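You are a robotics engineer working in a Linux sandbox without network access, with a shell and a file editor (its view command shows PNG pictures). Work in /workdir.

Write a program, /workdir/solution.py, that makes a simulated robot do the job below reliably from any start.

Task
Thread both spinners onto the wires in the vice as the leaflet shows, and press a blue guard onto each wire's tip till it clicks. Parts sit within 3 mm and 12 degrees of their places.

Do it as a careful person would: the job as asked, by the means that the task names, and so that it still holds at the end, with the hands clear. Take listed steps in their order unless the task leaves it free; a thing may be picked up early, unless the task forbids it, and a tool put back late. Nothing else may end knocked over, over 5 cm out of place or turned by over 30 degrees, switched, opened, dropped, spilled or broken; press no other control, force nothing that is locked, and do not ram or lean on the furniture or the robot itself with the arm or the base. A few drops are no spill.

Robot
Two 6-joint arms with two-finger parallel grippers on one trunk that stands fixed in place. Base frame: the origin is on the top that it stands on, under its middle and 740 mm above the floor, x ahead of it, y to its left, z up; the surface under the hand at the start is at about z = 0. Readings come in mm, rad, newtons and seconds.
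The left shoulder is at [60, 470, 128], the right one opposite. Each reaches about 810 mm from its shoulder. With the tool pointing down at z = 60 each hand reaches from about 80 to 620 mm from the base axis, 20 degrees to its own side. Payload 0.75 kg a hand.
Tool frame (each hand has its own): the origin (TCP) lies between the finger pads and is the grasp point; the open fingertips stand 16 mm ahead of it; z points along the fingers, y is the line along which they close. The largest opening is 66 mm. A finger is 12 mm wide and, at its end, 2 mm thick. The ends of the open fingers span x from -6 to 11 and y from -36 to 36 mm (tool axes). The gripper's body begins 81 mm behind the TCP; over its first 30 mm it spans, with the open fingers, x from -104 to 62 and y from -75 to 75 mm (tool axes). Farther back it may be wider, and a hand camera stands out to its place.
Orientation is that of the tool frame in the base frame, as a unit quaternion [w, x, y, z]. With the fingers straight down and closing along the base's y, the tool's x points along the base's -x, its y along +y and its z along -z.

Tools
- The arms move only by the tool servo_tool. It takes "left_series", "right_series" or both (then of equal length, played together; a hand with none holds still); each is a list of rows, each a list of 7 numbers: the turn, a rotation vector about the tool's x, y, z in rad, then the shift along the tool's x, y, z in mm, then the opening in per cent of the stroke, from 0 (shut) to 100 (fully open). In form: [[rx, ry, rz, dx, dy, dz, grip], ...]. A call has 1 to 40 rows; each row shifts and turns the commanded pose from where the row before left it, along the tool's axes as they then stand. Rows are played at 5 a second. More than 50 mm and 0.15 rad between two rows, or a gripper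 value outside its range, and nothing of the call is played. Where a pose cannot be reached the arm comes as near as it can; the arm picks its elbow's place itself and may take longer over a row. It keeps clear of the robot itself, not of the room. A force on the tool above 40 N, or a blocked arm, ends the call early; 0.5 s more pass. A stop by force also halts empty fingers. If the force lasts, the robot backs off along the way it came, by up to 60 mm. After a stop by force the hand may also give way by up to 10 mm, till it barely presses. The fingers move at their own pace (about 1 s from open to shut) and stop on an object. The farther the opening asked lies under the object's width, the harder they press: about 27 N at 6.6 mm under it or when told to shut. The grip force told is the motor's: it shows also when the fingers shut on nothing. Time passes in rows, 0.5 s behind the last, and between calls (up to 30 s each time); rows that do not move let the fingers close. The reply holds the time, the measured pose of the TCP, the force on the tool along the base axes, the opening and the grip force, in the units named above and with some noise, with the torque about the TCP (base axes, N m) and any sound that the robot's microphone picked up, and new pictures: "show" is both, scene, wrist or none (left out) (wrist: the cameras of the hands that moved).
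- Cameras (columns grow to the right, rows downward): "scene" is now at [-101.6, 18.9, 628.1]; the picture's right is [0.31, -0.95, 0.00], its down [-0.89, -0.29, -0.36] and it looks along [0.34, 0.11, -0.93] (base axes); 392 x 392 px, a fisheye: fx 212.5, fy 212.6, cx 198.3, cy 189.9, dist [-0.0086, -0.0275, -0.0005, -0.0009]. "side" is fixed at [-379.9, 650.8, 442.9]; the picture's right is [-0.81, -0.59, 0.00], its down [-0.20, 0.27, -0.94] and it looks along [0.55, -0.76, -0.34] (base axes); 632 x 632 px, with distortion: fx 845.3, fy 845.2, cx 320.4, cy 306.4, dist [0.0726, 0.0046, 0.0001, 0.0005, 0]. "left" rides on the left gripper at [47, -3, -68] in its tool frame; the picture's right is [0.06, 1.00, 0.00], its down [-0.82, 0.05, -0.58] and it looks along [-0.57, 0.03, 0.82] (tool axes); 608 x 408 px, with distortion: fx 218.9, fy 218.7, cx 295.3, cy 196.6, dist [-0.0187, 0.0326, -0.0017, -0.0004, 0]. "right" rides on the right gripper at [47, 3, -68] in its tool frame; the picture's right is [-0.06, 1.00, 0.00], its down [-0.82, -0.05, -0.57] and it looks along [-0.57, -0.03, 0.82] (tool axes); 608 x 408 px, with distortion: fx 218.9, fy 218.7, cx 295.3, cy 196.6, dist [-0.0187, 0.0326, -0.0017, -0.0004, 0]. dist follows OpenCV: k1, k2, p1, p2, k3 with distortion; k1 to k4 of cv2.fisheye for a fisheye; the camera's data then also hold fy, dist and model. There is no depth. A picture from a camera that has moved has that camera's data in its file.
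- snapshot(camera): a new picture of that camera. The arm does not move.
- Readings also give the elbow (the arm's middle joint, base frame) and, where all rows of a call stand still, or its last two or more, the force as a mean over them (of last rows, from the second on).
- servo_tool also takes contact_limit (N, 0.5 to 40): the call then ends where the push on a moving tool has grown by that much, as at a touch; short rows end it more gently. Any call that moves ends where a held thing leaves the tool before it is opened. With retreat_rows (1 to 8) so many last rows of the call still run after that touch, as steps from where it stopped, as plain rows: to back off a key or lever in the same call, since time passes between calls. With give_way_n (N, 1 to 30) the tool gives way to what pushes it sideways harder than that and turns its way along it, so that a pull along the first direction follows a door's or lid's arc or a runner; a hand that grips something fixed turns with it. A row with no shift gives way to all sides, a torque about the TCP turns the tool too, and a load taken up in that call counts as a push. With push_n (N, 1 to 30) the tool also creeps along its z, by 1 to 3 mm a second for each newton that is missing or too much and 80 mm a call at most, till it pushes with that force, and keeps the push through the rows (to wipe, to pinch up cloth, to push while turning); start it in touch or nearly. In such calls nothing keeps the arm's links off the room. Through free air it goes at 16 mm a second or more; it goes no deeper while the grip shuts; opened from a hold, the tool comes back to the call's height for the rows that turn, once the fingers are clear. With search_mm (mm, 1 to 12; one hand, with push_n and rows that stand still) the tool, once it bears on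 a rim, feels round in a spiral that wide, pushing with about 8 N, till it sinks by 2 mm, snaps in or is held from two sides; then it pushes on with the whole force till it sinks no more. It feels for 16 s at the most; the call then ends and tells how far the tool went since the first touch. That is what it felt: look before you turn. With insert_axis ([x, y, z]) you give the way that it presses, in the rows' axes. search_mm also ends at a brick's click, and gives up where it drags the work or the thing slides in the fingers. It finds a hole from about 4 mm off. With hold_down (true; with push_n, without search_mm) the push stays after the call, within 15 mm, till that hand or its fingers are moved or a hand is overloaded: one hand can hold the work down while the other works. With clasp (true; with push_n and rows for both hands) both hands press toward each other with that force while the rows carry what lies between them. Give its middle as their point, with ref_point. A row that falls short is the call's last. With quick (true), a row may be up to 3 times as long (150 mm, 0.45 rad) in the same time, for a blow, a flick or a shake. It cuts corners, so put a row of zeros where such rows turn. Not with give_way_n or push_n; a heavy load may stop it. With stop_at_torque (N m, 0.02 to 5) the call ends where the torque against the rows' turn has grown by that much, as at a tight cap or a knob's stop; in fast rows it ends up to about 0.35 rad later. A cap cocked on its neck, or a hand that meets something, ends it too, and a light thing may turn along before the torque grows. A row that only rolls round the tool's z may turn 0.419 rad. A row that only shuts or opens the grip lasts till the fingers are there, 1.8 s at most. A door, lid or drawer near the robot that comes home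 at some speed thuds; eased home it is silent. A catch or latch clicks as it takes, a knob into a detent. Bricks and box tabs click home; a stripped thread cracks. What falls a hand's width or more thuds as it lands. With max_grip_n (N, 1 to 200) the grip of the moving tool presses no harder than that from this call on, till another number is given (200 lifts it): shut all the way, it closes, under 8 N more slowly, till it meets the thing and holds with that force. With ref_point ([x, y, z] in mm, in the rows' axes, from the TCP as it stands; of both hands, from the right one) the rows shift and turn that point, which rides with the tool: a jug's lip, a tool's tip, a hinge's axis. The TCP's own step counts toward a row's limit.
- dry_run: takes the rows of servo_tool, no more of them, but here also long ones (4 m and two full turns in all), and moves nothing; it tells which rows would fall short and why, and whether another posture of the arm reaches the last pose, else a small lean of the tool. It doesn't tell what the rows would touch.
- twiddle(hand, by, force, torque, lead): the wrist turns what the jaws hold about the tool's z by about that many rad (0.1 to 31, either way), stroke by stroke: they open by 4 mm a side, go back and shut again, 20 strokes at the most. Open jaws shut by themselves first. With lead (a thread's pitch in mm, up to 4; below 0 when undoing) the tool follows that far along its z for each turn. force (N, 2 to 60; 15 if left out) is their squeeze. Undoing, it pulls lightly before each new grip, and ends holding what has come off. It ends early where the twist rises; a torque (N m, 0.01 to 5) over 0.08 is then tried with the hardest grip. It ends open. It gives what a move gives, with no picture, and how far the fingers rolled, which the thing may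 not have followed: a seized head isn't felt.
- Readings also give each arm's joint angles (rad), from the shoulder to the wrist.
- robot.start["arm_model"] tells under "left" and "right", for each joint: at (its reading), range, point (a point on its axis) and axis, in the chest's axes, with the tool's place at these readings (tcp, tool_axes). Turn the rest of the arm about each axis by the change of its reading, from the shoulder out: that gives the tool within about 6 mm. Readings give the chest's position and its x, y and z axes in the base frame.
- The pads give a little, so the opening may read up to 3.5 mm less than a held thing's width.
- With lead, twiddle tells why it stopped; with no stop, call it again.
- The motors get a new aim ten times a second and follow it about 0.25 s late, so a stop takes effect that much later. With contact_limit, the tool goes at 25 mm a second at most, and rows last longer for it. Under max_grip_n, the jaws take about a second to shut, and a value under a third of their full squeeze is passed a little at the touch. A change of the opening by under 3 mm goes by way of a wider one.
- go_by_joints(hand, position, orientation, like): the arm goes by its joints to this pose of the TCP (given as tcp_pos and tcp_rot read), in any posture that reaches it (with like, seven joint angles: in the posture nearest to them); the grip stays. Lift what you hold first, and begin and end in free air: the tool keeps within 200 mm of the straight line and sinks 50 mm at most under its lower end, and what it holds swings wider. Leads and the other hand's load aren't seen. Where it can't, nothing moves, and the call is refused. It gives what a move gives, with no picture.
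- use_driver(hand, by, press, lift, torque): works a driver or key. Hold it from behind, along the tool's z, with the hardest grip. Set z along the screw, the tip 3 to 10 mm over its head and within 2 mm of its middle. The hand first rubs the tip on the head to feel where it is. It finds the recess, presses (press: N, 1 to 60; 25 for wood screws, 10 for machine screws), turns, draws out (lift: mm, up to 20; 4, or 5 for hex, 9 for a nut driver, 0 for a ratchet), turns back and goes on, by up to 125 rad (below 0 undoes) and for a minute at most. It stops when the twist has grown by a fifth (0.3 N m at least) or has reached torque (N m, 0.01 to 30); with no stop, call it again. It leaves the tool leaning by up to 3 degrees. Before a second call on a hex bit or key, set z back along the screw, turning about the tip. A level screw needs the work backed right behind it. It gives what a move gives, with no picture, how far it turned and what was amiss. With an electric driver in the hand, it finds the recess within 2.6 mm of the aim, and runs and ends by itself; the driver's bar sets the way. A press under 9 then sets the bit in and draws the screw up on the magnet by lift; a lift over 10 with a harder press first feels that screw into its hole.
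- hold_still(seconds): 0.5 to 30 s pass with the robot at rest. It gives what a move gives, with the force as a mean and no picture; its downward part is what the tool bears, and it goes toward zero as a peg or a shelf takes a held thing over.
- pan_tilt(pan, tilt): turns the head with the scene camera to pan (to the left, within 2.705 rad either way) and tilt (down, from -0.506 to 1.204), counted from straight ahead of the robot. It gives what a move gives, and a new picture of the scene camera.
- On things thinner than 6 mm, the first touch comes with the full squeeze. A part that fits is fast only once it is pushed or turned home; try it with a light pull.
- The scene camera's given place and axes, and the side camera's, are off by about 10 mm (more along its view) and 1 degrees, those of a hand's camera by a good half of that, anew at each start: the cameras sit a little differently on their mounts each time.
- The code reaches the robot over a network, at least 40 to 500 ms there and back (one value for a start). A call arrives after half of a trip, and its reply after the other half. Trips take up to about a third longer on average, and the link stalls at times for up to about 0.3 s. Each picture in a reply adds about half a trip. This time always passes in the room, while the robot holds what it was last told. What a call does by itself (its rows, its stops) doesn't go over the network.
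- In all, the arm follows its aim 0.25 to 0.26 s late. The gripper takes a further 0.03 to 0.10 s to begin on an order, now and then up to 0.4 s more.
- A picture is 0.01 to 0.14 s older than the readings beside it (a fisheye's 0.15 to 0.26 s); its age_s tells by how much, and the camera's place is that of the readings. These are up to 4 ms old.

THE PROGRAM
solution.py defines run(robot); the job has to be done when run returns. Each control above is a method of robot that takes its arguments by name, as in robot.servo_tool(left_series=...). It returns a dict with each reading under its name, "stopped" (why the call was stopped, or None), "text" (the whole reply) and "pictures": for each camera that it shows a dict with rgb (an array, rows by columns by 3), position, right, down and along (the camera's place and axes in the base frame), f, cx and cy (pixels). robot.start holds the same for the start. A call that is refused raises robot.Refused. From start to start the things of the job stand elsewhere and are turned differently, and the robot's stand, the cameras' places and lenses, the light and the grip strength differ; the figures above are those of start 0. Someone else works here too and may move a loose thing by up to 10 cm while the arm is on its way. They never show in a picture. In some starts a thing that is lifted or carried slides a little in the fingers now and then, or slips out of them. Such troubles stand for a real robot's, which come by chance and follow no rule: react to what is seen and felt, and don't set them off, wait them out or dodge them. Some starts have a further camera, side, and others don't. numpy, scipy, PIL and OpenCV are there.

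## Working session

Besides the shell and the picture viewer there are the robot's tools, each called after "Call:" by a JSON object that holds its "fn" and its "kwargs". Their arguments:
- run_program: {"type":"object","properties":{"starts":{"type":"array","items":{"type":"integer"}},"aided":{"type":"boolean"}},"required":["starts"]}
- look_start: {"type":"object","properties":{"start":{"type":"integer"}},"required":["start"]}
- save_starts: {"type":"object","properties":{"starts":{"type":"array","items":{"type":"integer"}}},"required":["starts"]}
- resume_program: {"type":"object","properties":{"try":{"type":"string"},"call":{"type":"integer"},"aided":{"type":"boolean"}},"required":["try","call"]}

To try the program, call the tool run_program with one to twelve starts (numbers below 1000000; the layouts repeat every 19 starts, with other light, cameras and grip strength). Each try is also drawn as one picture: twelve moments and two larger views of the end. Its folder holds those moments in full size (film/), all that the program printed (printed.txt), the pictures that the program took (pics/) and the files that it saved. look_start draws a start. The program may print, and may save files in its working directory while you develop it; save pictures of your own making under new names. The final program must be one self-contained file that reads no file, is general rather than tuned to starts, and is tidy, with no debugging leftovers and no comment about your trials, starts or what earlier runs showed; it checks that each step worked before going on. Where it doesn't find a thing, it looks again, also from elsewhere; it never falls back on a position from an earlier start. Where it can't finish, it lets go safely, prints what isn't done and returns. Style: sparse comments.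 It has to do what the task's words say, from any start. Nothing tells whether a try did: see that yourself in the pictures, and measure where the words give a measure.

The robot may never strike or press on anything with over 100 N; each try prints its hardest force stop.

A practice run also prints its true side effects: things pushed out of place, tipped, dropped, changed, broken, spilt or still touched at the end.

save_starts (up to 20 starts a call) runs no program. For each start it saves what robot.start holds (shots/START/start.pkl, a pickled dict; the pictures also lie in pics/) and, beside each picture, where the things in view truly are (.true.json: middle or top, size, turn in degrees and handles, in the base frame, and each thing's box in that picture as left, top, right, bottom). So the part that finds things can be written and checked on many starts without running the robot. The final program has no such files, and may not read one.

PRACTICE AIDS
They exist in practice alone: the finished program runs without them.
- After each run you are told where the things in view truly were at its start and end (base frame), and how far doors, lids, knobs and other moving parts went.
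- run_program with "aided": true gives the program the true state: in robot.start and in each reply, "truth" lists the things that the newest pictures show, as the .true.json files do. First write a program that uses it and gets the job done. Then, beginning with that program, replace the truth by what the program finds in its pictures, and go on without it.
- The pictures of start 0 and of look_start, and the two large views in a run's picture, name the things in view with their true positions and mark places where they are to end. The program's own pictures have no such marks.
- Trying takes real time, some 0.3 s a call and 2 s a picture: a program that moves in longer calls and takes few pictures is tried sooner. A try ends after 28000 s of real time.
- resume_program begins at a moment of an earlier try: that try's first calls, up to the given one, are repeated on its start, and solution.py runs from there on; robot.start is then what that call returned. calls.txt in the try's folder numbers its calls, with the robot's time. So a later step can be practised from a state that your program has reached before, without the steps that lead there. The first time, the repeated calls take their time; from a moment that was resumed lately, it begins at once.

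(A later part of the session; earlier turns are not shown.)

Call:
{"fn": "run_program", "kwargs": {"starts": [500,501,502,503,504,505,506,507,508,509]}}

```text
start 500: the program ran to its end; ended at 903 s after 401 calls; force stops 0; side effects: none; picture: runs/037_start500/film.png
truly, at the start (base frame, mm): red sleeve middle [323.0, -371.0, 5.0], turned 34.0 degrees; black bead middle [243.0, 149.0, 22.0], turned -90.0 degrees; brass spinner body middle [314.0, -23.0, 22.0], turned -11.0 degrees; yellow bead middle [295.0, 89.0, 22.0], turned -90.0 degrees; brass bell weight middle [340.0, -136.0, 7.0], turned -153.0 degrees; red bead middle [191.0, 149.0, 22.0], turned -90.0 degrees; silver twin blade middle [132.0, -303.0, 15.0], turned 34.0 degrees; red bead middle [295.0, 209.0, 22.0], turned -90.0 degrees; green sleeve middle [391.0, -219.0, 9.0], turned 127.0 degrees; white bead middle [243.0, 89.0, 22.0], turned -90.0 degrees; silver spinner body middle [136.0, -235.0, 19.0], turned 86.0 degrees; orange bead middle [295.0, 149.0, 22.0], turned -90.0 degrees; yellow bead middle [191.0, 89.0, 22.0], turned -90.0 degrees; brass twin blade middle [391.0, -111.0, 6.0], turned -67.0 degrees; black bead middle [243.0, 209.0, 22.0], turned -90.0 degrees; blue tip guard middle [147.0, -201.0, 17.0], turned 132.0 degrees
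truly, at the end (base frame, mm): red sleeve middle [171.0, -1.0, 76.0], turned 118.0 degrees; black bead middle [170.0, -100.0, 153.0], turned -1.0 degrees; brass spinner body middle [170.0, -1.0, 108.0], turned 84.0 degrees; yellow bead middle [170.0, -101.0, 131.0], turned -7.0 degrees; brass bell weight middle [170.0, 0.0, 138.0], turned -53.0 degrees; red bead middle [169.0, -1.0, 172.0], turned 1.0 degrees; silver twin blade middle [170.0, -1.0, 161.0], turned -89.0 degrees; red bead middle [170.0, -1.0, 149.0], turned 105.0 degrees; green sleeve middle [170.0, -101.0, 76.0], turned -141.0 degrees; white bead middle [170.0, -101.0, 90.0], turned 142.0 degrees; silver spinner body middle [170.0, -101.0, 105.0], turned 173.0 degrees; orange bead middle [170.0, -101.0, 120.0], turned -120.0 degrees; yellow bead middle [170.0, -1.0, 126.0], turned 144.0 degrees; brass twin blade middle [170.0, -101.0, 142.0], turned -89.0 degrees; black bead middle [171.0, -1.0, 90.0], turned 0.0 degrees; blue tip guard middle [170.0, -101.0, 173.0], turned -141.0 degrees
Both spinners are threaded and their guards have clicked home.

start 501: the program ran to its end; ended at 1273 s after 505 calls; force stops 0; side effects: none; picture: runs/037_start501/film.png
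truly, at the start (base frame, mm): red sleeve middle [373.0, -22.0, 9.0], turned -80.0 degrees; black bead middle [243.0, 149.0, 22.0], turned -90.0 degrees; brass spinner body middle [378.0, -326.0, 13.0], turned -58.0 degrees; yellow bead middle [295.0, 89.0, 22.0], turned -90.0 degrees; brass bell weight middle [382.0, -109.0, 7.0], turned 23.0 degrees; red bead middle [191.0, 149.0, 22.0], turned -90.0 degrees; silver twin blade middle [312.0, -131.0, 15.0], turned -179.0 degrees; red bead middle [295.0, 209.0, 22.0], turned -90.0 degrees; green sleeve middle [97.0, -25.0, 9.0], turned 64.0 degrees; white bead middle [243.0, 89.0, 22.0], turned -90.0 degrees; silver spinner body middle [231.0, -19.0, 19.0], turned 154.0 degrees; orange bead middle [295.0, 149.0, 22.0], turned -90.0 degrees; yellow bead middle [191.0, 89.0, 22.0], turned -90.0 degrees; brass twin blade middle [160.0, -346.0, 15.0], turned 12.0 degrees; black bead middle [243.0, 209.0, 22.0], turned -90.0 degrees; blue tip guard middle [351.0, 203.0, 8.0], turned 150.0 degrees
truly, at the end (base frame, mm): red sleeve middle [170.0, -1.0, 76.0], turned 7.0 degrees; black bead middle [170.0, -1.0, 90.0], turned 23.0 degrees; brass spinner body middle [171.0, -1.0, 108.0], turned 77.0 degrees; yellow bead middle [170.0, -101.0, 131.0], turned -8.0 degrees; brass bell weight middle [170.0, 0.0, 138.0], turned 96.0 degrees; red bead middle [170.0, 0.0, 149.0], turned 150.0 degrees; silver twin blade middle [170.0, -1.0, 161.0], turned -89.0 degrees; red bead middle [169.0, -1.0, 172.0], turned 60.0 degrees; green sleeve middle [170.0, -100.0, 76.0], turned -143.0 degrees; white bead middle [170.0, -101.0, 90.0], turned 149.0 degrees; silver spinner body middle [169.0, -101.0, 105.0], turned -37.0 degrees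; orange bead middle [170.0, -101.0, 120.0], turned 150.0 degrees; yellow bead middle [170.0, 0.0, 126.0], turned -130.0 degrees; brass twin blade middle [170.0, -101.0, 142.0], turned -89.0 degrees; black bead middle [170.0, -101.0, 153.0], turned 146.0 degrees; blue tip guard middle [170.0, -101.0, 173.0], turned 1.0 degrees
Trying again: the yellow bead missed the wire
Trying again: the yellow bead missed the wire
Trying again: the brass blade is no longer where it was
Both spinners are threaded and their guards have clicked home.

start 502: the program ran to its end; ended at 974 s after 416 calls; force stops 0; side effects: none; picture: runs/037_start502/film.png
truly, at the start (base frame, mm): red sleeve middle [341.0, -44.0, 5.0], turned 83.0 degrees; black bead middle [243.0, 149.0, 22.0], turned -90.0 degrees; brass spinner body middle [341.0, -383.0, 6.0], turned -116.0 degrees; yellow bead middle [295.0, 89.0, 22.0], turned -90.0 degrees; brass bell weight middle [100.0, -42.0, 7.0], turned 83.0 degrees; red bead middle [191.0, 149.0, 22.0], turned -90.0 degrees; silver twin blade middle [349.0, 125.0, 6.0], turned 50.0 degrees; red bead middle [295.0, 209.0, 22.0], turned -90.0 degrees; green sleeve middle [261.0, -57.0, 18.0], turned 29.0 degrees; white bead middle [243.0, 89.0, 22.0], turned -90.0 degrees; silver spinner body middle [371.0, -31.0, 10.0], turned 45.0 degrees; orange bead middle [295.0, 149.0, 22.0], turned -90.0 degrees; yellow bead middle [191.0, 89.0, 22.0], turned -90.0 degrees; brass twin blade middle [316.0, -312.0, 15.0], turned -46.0 degrees; black bead middle [243.0, 209.0, 22.0], turned -90.0 degrees; blue tip guard middle [290.0, 37.0, 17.0], turned 73.0 degrees
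truly, at the end (base frame, mm): red sleeve middle [171.0, -1.0, 76.0], turned 158.0 degrees; black bead middle [171.0, -1.0, 90.0], turned 0.0 degrees; brass spinner body middle [171.0, -1.0, 108.0], turned -176.0 degrees; yellow bead middle [170.0, -101.0, 131.0], turned -7.0 degrees; brass bell weight middle [170.0, -1.0, 138.0], turned -98.0 degrees; red bead middle [170.0, -1.0, 172.0], turned 104.0 degrees; silver twin blade middle [170.0, -2.0, 161.0], turned 91.0 degrees; red bead middle [170.0, -1.0, 149.0], turned -1.0 degrees; green sleeve middle [170.0, -101.0, 76.0], turned 150.0 degrees; white bead middle [170.0, -100.0, 90.0], turned 171.0 degrees; silver spinner body middle [170.0, -100.0, 105.0], turned 149.0 degrees; orange bead middle [170.0, -101.0, 120.0], turned 60.0 degrees; yellow bead middle [170.0, -1.0, 126.0], turned 149.0 degrees; brass twin blade middle [170.0, -101.0, 142.0], turned -90.0 degrees; black bead middle [171.0, -101.0, 153.0], turned 144.0 degrees; blue tip guard middle [170.0, -101.0, 173.0], turned -135.0 degrees
Both spinners are threaded and their guards have clicked home.

start 503: the program ran to its end; ended at 1188 s after 462 calls; force stops 0; side effects: none; picture: runs/037_start503/film.png
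truly, at the start (base frame, mm): red sleeve middle [191.0, -297.0, 5.0], turned 68.0 degrees; black bead middle [343.0, 149.0, 22.0], turned -90.0 degrees; brass spinner body middle [439.0, -368.0, 13.0], turned -53.0 degrees; yellow bead middle [395.0, 89.0, 22.0], turned -90.0 degrees; brass bell weight middle [295.0, -220.0, 16.0], turned 176.0 degrees; red bead middle [291.0, 149.0, 22.0], turned -90.0 degrees; silver twin blade middle [295.0, -359.0, 15.0], turned -178.0 degrees; red bead middle [395.0, 209.0, 22.0], turned -90.0 degrees; green sleeve middle [369.0, -97.0, 18.0], turned -163.0 degrees; white bead middle [343.0, 89.0, 22.0], turned -90.0 degrees; silver spinner body middle [192.0, -79.0, 10.0], turned 59.0 degrees; orange bead middle [395.0, 149.0, 22.0], turned -90.0 degrees; yellow bead middle [291.0, 89.0, 22.0], turned -90.0 degrees; brass twin blade middle [456.0, -204.0, 6.0], turned 94.0 degrees; black bead middle [343.0, 209.0, 22.0], turned -90.0 degrees; blue tip guard middle [206.0, -15.0, 6.0], turned 90.0 degrees
truly, at the end (base frame, mm): red sleeve middle [270.0, -1.0, 76.0], turned 61.0 degrees; black bead middle [271.0, -101.0, 153.0], turned 15.0 degrees; brass spinner body middle [270.0, 0.0, 108.0], turned -158.0 degrees; yellow bead middle [271.0, -100.0, 131.0], turned -172.0 degrees; brass bell weight middle [270.0, 0.0, 138.0], turned -49.0 degrees; red bead middle [270.0, -2.0, 172.0], turned 0.0 degrees; silver twin blade middle [270.0, 0.0, 161.0], turned 91.0 degrees; red bead middle [270.0, -1.0, 149.0], turned 155.0 degrees; green sleeve middle [270.0, -101.0, 76.0], turned 112.0 degrees; white bead middle [270.0, -101.0, 90.0], turned 171.0 degrees; silver spinner body middle [271.0, -101.0, 105.0], turned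 142.0 degrees; orange bead middle [270.0, -100.0, 120.0], turned -16.0 degrees; yellow bead middle [270.0, 0.0, 126.0], turned 15.0 degrees; brass twin blade middle [270.0, -100.0, 142.0], turned 90.0 degrees; black bead middle [271.0, -1.0, 90.0], turned -1.0 degrees; blue tip guard middle [270.0, -1.0, 192.0], turned 147.0 degrees
Trying again: the brass body is no longer where it was
Both spinners are threaded and their guards have clicked home.

start 504: the program ran to its end; ended at 1112 s after 454 calls; force stops 0; side effects: none; picture: runs/037_start504/film.png
truly, at the start (base frame, mm): red sleeve middle [162.0, -217.0, 18.0], turned -61.0 degrees; black bead middle [243.0, 149.0, 22.0], turned -90.0 degrees; brass spinner body middle [266.0, 21.0, 22.0], turned -82.0 degrees; yellow bead middle [295.0, 89.0, 22.0], turned -90.0 degrees; brass bell weight middle [259.0, -88.0, 16.0], turned 108.0 degrees; red bead middle [191.0, 149.0, 22.0], turned -90.0 degrees; silver twin blade middle [287.0, 114.0, 15.0], turned 179.0 degrees; red bead middle [295.0, 209.0, 22.0], turned -90.0 degrees; green sleeve middle [310.0, -20.0, 18.0], turned -10.0 degrees; white bead middle [243.0, 89.0, 22.0], turned -90.0 degrees; silver spinner body middle [383.0, 37.0, 10.0], turned 121.0 degrees; orange bead middle [295.0, 149.0, 22.0], turned -90.0 degrees; yellow bead middle [191.0, 89.0, 22.0], turned -90.0 degrees; brass twin blade middle [174.0, -159.0, 15.0], turned -176.0 degrees; black bead middle [243.0, 209.0, 22.0], turned -90.0 degrees; blue tip guard middle [381.0, -208.0, 8.0], turned -125.0 degrees
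truly, at the end (base frame, mm): red sleeve middle [170.0, -1.0, 76.0], turned -159.0 degrees; black bead middle [170.0, -1.0, 90.0], turned 1.0 degrees; brass spinner body middle [170.0, -1.0, 108.0], turned 164.0 degrees; yellow bead middle [170.0, -101.0, 131.0], turned 0.0 degrees; brass bell weight middle [170.0, 0.0, 138.0], turned 3.0 degrees; red bead middle [170.0, 0.0, 172.0], turned 150.0 degrees; silver twin blade middle [170.0, -1.0, 161.0], turned 90.0 degrees; red bead middle [170.0, -2.0, 149.0], turned 15.0 degrees; green sleeve middle [171.0, -101.0, 76.0], turned -156.0 degrees; white bead middle [170.0, -101.0, 90.0], turned 167.0 degrees; silver spinner body middle [170.0, -101.0, 105.0], turned -162.0 degrees; orange bead middle [170.0, -100.0, 120.0], turned 105.0 degrees; yellow bead middle [170.0, 0.0, 126.0], turned -1.0 degrees; black bead middle [171.0, -101.0, 153.0], turned 106.0 degrees; blue tip guard middle [170.0, -101.0, 173.0], turned -39.0 degrees; blue tip guard middle [170.0, -1.0, 192.0], turned 9.0 degrees
Trying again: the silver blade is no longer where it was
Both spinners are threaded and their guards have clicked home.

start 505: the program ran to its end; ended at 1052 s after 417 calls; force stops 0; side effects: none; picture: runs/037_start505/film.png
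truly, at the start (base frame, mm): red sleeve middle [352.0, -118.0, 9.0], turned -86.0 degrees; black bead middle [243.0, 149.0, 22.0], turned -90.0 degrees; brass spinner body middle [364.0, 101.0, 13.0], turned -26.0 degrees; yellow bead middle [295.0, 89.0, 22.0], turned -90.0 degrees; brass bell weight middle [285.0, -286.0, 16.0], turned 137.0 degrees; red bead middle [191.0, 149.0, 22.0], turned -90.0 degrees; silver twin blade middle [121.0, -273.0, 15.0], turned 43.0 degrees; red bead middle [295.0, 209.0, 22.0], turned -90.0 degrees; green sleeve middle [243.0, 18.0, 18.0], turned 10.0 degrees; white bead middle [243.0, 89.0, 22.0], turned -90.0 degrees; silver spinner body middle [317.0, -334.0, 19.0], turned 58.0 degrees; orange bead middle [295.0, 149.0, 22.0], turned -90.0 degrees; yellow bead middle [191.0, 89.0, 22.0], turned -90.0 degrees; brass twin blade middle [366.0, -226.0, 6.0], turned -144.0 degrees; black bead middle [243.0, 209.0, 22.0], turned -90.0 degrees; blue tip guard middle [215.0, -330.0, 17.0], turned 60.0 degrees
truly, at the end (base frame, mm): red sleeve middle [170.0, -1.0, 76.0], turned 10.0 degrees; black bead middle [169.0, -1.0, 90.0], turned 0.0 degrees; brass spinner body middle [170.0, 0.0, 108.0], turned 170.0 degrees; yellow bead middle [170.0, -1.0, 126.0], turned 179.0 degrees; brass bell weight middle [170.0, -1.0, 138.0], turned -136.0 degrees; red bead middle [170.0, 0.0, 172.0], turned -3.0 degrees; silver twin blade middle [171.0, -1.0, 161.0], turned -90.0 degrees; red bead middle [171.0, -1.0, 149.0], turned 0.0 degrees; green sleeve middle [171.0, -101.0, 76.0], turned -110.0 degrees; white bead middle [171.0, -101.0, 90.0], turned -114.0 degrees; silver spinner body middle [170.0, -101.0, 105.0], turned 155.0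 degrees; orange bead middle [170.0, -101.0, 120.0], turned 149.0 degrees; yellow bead middle [170.0, -101.0, 131.0], turned 9.0 degrees; brass twin blade middle [170.0, -101.0, 142.0], turned -89.0 degrees; black bead middle [170.0, -101.0, 153.0], turned 164.0 degrees; blue tip guard middle [170.0, -101.0, 173.0], turned 149.0 degrees
Both spinners are threaded and their guards have clicked home.

start 506: the program ran to its end; ended at 1078 s after 415 calls; force stops 0; side effects: none; picture: runs/037_start506/film.png
truly, at the start (base frame, mm): red sleeve middle [134.0, -347.0, 18.0], turned 147.0 degrees; black bead middle [193.0, 149.0, 22.0], turned -90.0 degrees; brass spinner body middle [49.0, -237.0, 13.0], turned -74.0 degrees; yellow bead middle [245.0, 89.0, 22.0], turned -90.0 degrees; brass bell weight middle [260.0, -161.0, 16.0], turned -67.0 degrees; red bead middle [141.0, 149.0, 22.0], turned -90.0 degrees; silver twin blade middle [271.0, -235.0, 15.0], turned -132.0 degrees; red bead middle [245.0, 209.0, 22.0], turned -90.0 degrees; white bead middle [193.0, 89.0, 22.0], turned -90.0 degrees; silver spinner body middle [292.0, 83.0, 6.0], turned -84.0 degrees; orange bead middle [245.0, 149.0, 22.0], turned -90.0 degrees; yellow bead middle [141.0, 89.0, 22.0], turned -90.0 degrees; brass twin blade middle [325.0, -36.0, 6.0], turned -85.0 degrees; black bead middle [193.0, 209.0, 22.0], turned -90.0 degrees; blue tip guard middle [316.0, -222.0, 8.0], turned -159.0 degrees; blue tip guard middle [214.0, -11.0, 17.0], turned 63.0 degrees
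truly, at the end (base frame, mm): red sleeve middle [120.0, 0.0, 76.0], turned -72.0 degrees; black bead middle [120.0, -1.0, 90.0], turned 30.0 degrees; brass spinner body middle [121.0, -1.0, 108.0], turned -2.0 degrees; yellow bead middle [120.0, -100.0, 131.0], turned -6.0 degrees; brass bell weight middle [120.0, -1.0, 138.0], turned 24.0 degrees; red bead middle [121.0, -1.0, 149.0], turned 60.0 degrees; silver twin blade middle [120.0, -1.0, 161.0], turned -90.0 degrees; red bead middle [120.0, -1.0, 172.0], turned 60.0 degrees; green sleeve middle [120.0, -101.0, 76.0], turned -149.0 degrees; white bead middle [120.0, -101.0, 90.0], turned -89.0 degrees; silver spinner body middle [121.0, -101.0, 105.0], turned -178.0 degrees; orange bead middle [119.0, -101.0, 120.0], turned 59.0 degrees; yellow bead middle [121.0, -1.0, 126.0], turned 151.0 degrees; brass twin blade middle [121.0, -101.0, 142.0], turned 90.0 degrees; black bead middle [120.0, -102.0, 153.0], turned 60.0 degrees; blue tip guard middle [120.0, -1.0, 192.0], turned -69.0 degrees
Trying again: the red sleeve is no longer where it was
Both spinners are threaded and their guards have clicked home.

start 507: the program ran to its end; ended at 1074 s after 441 calls; force stops 0; side effects: none; picture: runs/037_start507/film.png
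truly, at the start (base frame, mm): red sleeve middle [220.0, -253.0, 18.0], turned 144.0 degrees; black bead middle [343.0, 149.0, 22.0], turned -90.0 degrees; brass spinner body middle [412.0, 26.0, 22.0], turned 66.0 degrees; yellow bead middle [395.0, 89.0, 22.0], turned -90.0 degrees; brass bell weight middle [364.0, -401.0, 8.0], turned 74.0 degrees; red bead middle [291.0, 149.0, 22.0], turned -90.0 degrees; silver twin blade middle [318.0, -281.0, 15.0], turned -157.0 degrees; red bead middle [395.0, 209.0, 22.0], turned -90.0 degrees; green sleeve middle [264.0, -227.0, 18.0], turned -79.0 degrees; white bead middle [343.0, 89.0, 22.0], turned -90.0 degrees; silver spinner body middle [412.0, -285.0, 19.0], turned 131.0 degrees; orange bead middle [395.0, 149.0, 22.0], turned -90.0 degrees; yellow bead middle [291.0, 89.0, 22.0], turned -90.0 degrees; brass twin blade middle [475.0, -231.0, 6.0], turned -106.0 degrees; black bead middle [343.0, 209.0, 22.0], turned -90.0 degrees; blue tip guard middle [367.0, 283.0, 6.0], turned 177.0 degrees
truly, at the end (base frame, mm): red sleeve middle [270.0, -1.0, 76.0], turned -66.0 degrees; black bead middle [270.0, -101.0, 153.0], turned -120.0 degrees; brass spinner body middle [270.0, -1.0, 108.0], turned 21.0 degrees; yellow bead middle [269.0, -1.0, 126.0], turned 16.0 degrees; brass bell weight middle [269.0, -1.0, 138.0], turned -176.0 degrees; red bead middle [270.0, -1.0, 149.0], turned 135.0 degrees; silver twin blade middle [270.0, 0.0, 161.0], turned 90.0 degrees; red bead middle [270.0, -2.0, 172.0], turned 0.0 degrees; green sleeve middle [270.0, -101.0, 76.0], turned 157.0 degrees; white bead middle [270.0, -101.0, 90.0], turned 176.0 degrees; silver spinner body middle [270.0, -102.0, 105.0], turned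 -132.0 degrees; orange bead middle [270.0, -100.0, 120.0], turned -172.0 degrees; yellow bead middle [270.0, -101.0, 131.0], turned 0.0 degrees; brass twin blade middle [270.0, -100.0, 142.0], turned -90.0 degrees; black bead middle [269.0, -1.0, 90.0], turned -1.0 degrees; blue tip guard middle [270.0, -1.0, 192.0], turned -78.0 degrees
Both spinners are threaded and their guards have clicked home.

start 508: the program ran to its end; ended at 1079 s after 426 calls; force stops 0; side effects: none; picture: runs/037_start508/film.png
truly, at the start (base frame, mm): red sleeve middle [204.0, -369.0, 9.0], turned 65.0 degrees; black bead middle [243.0, 149.0, 22.0], turned -90.0 degrees; brass spinner body middle [284.0, -332.0, 22.0], turned 83.0 degrees; yellow bead middle [295.0, 89.0, 22.0], turned -90.0 degrees; brass bell weight middle [368.0, -45.0, 8.0], turned 108.0 degrees; red bead middle [191.0, 149.0, 22.0], turned -90.0 degrees; silver twin blade middle [342.0, 69.0, 7.0], turned 143.0 degrees; red bead middle [295.0, 209.0, 22.0], turned -90.0 degrees; green sleeve middle [232.0, 40.0, 18.0], turned -148.0 degrees; white bead middle [243.0, 89.0, 22.0], turned -90.0 degrees; silver spinner body middle [348.0, -217.0, 10.0], turned -12.0 degrees; orange bead middle [295.0, 149.0, 22.0], turned -90.0 degrees; yellow bead middle [191.0, 89.0, 22.0], turned -90.0 degrees; brass twin blade middle [186.0, -205.0, 16.0], turned -134.0 degrees; black bead middle [243.0, 209.0, 22.0], turned -90.0 degrees; blue tip guard middle [99.0, -264.0, 8.0], turned -135.0 degrees
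truly, at the end (base frame, mm): red sleeve middle [170.0, -1.0, 76.0], turned -157.0 degrees; black bead middle [170.0, -1.0, 90.0], turned 64.0 degrees; brass spinner body middle [170.0, -2.0, 108.0], turned -175.0 degrees; yellow bead middle [171.0, -101.0, 131.0], turned -6.0 degrees; brass bell weight middle [170.0, -2.0, 138.0], turned 46.0 degrees; red bead middle [170.0, -1.0, 172.0], turned 104.0 degrees; silver twin blade middle [170.0, -2.0, 161.0], turned 90.0 degrees; red bead middle [169.0, -1.0, 149.0], turned 15.0 degrees; green sleeve middle [170.0, -100.0, 76.0], turned 99.0 degrees; white bead middle [170.0, -101.0, 90.0], turned -105.0 degrees; silver spinner body middle [170.0, -101.0, 105.0], turned 80.0 degrees; orange bead middle [170.0, -102.0, 120.0], turned 149.0 degrees; yellow bead middle [170.0, -2.0, 126.0], turned -165.0 degrees; brass twin blade middle [170.0, -101.0, 142.0], turned -90.0 degrees; black bead middle [170.0, -101.0, 153.0], turned 61.0 degrees; blue tip guard middle [170.0, -101.0, 173.0], turned 0.0 degrees
Trying again: the brass body is no longer where it was
Both spinners are threaded and their guards have clicked home.

start 509: the program ran to its end; ended at 1140 s after 440 calls; force stops 0; side effects: none; picture: runs/037_start509/film.png
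truly, at the start (base frame, mm): red sleeve middle [176.0, -318.0, 18.0], turned 64.0 degrees; black bead middle [293.0, 149.0, 22.0], turned -90.0 degrees; brass spinner body middle [441.0, -212.0, 13.0], turned 25.0 degrees; yellow bead middle [345.0, 89.0, 22.0], turned -90.0 degrees; brass bell weight middle [260.0, -162.0, 16.0], turned -23.0 degrees; red bead middle [241.0, 149.0, 22.0], turned -90.0 degrees; silver twin blade middle [212.0, -272.0, 15.0], turned 23.0 degrees; red bead middle [345.0, 209.0, 22.0], turned -90.0 degrees; green sleeve middle [360.0, -67.0, 18.0], turned 53.0 degrees; white bead middle [293.0, 89.0, 22.0], turned -90.0 degrees; silver spinner body middle [393.0, -73.0, 10.0], turned -77.0 degrees; orange bead middle [345.0, 149.0, 22.0], turned -90.0 degrees; yellow bead middle [241.0, 89.0, 22.0], turned -90.0 degrees; brass twin blade middle [426.0, -142.0, 6.0], turned 30.0 degrees; black bead middle [293.0, 209.0, 22.0], turned -90.0 degrees; blue tip guard middle [173.0, 212.0, 17.0], turned 60.0 degrees
truly, at the end (base frame, mm): red sleeve middle [220.0, 0.0, 76.0], turned -35.0 degrees; black bead middle [220.0, -1.0, 90.0], turned 117.0 degrees; brass spinner body middle [220.0, -1.0, 108.0], turned 144.0 degrees; yellow bead middle [220.0, -101.0, 131.0], turned 0.0 degrees; brass bell weight middle [221.0, -1.0, 138.0], turned -100.0 degrees; red bead middle [220.0, -1.0, 149.0], turned 76.0 degrees; silver twin blade middle [220.0, 0.0, 161.0], turned 91.0 degrees; red bead middle [221.0, -1.0, 172.0], turned 65.0 degrees; green sleeve middle [220.0, -100.0, 76.0], turned -127.0 degrees; white bead middle [220.0, -101.0, 90.0], turned 165.0 degrees; silver spinner body middle [220.0, -101.0, 105.0], turned 41.0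 degrees; orange bead middle [220.0, -101.0, 120.0], turned 180.0 degrees; yellow bead middle [221.0, -1.0, 126.0], turned -1.0 degrees; brass twin blade middle [221.0, -101.0, 142.0], turned 91.0 degrees; black bead middle [220.0, -101.0, 153.0], turned 30.0 degrees; blue tip guard middle [220.0, -101.0, 173.0], turned -32.0 degrees
Trying again: the red sleeve is no longer where it was
Both spinners are threaded and their guards have clicked home.
```

```bash
cd /workdir && cat dev/endpics.py && python3 dev/endpics.py 037
```

```text
import sys, glob, cv2, numpy as np
run=sys.argv[1]
tiles=[]
for d in sorted(glob.glob(f'runs/{run}_start*')):
    ps=sorted(glob.glob(d+'/pics/*.png'), key=lambda p:int(p.split('/')[-1].split('_')[0]))
    im=cv2.imread(ps[-1])
    im=cv2.resize(im[0:330,130:470],None,fx=1.15,fy=1.15,interpolation=cv2.INTER_CUBIC)
    cv2.putText(im,d.split('start')[-1],(5,20),0,0.7,(0,255,255),2)
    tiles.append(im)
while len(tiles)%4: tiles.append(0*tiles[0])
cv2.imwrite('v/end.png',np.vstack([np.hstack(tiles[i:i+4]) for i in range(0,len(tiles),4)]))
```

View /workdir/v/end.png

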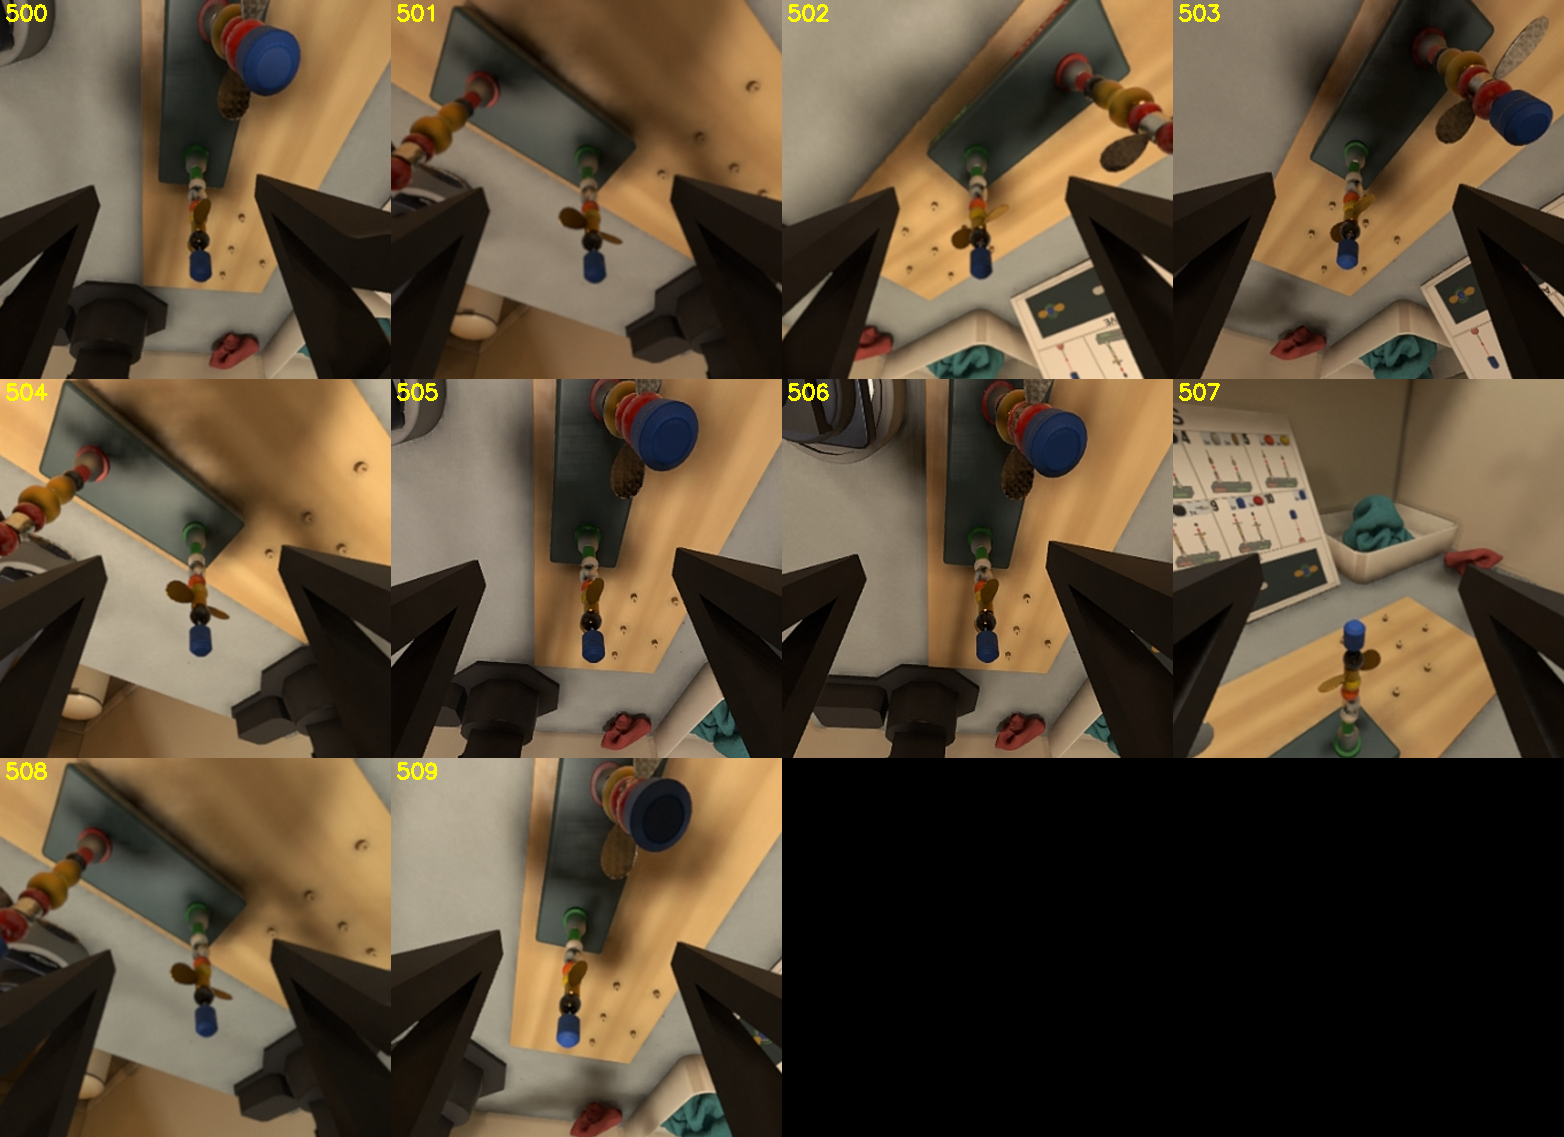

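```bash
cd /workdir && ls runs/037_start501/film | tail -5 && cat > dev/endlong.py <<'E'
import sys, glob, cv2, numpy as np
run=sys.argv[1]; tiles=[]
for s in sys.argv[2:]:
    d=f'runs/{run}_start{s}'
    ps=sorted(glob.glob(d+'/pics/*.png'), key=lambda p:int(p.split('/')[-1].split('_')[0]))
    im=cv2.imread(ps[-2])
    im=cv2.resize(im[0:330,130:470],None,fx=1.15,fy=1.15,interpolation=cv2.INTER_CUBIC)
    cv2.putText(im,s,(5,20),0,0.7,(0,255,255),2)
    tiles.append(im)
while len(tiles)%4: tiles.append(0*tiles[0])
cv2.imwrite('v/endlong.png',np.vstack([np.hstack(tiles[i:i+4]) for i in range(0,len(tiles),4)]))
E
python3 dev/endlong.py 037 501 502 508
```

```text
07_594s.png
08_780s.png
09_972s.png
10_1136s.png
11_1273s.png
```

View /workdir/v/endlong.png

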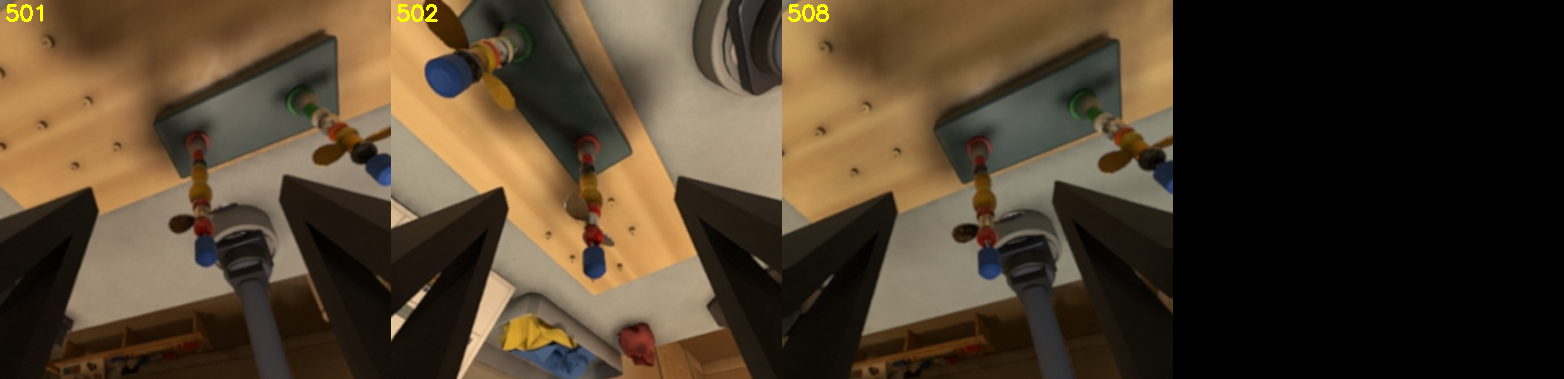

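```bash
cd /workdir && cmp solution.py data/keep/solution_037.py
```

```text
(no output)
```

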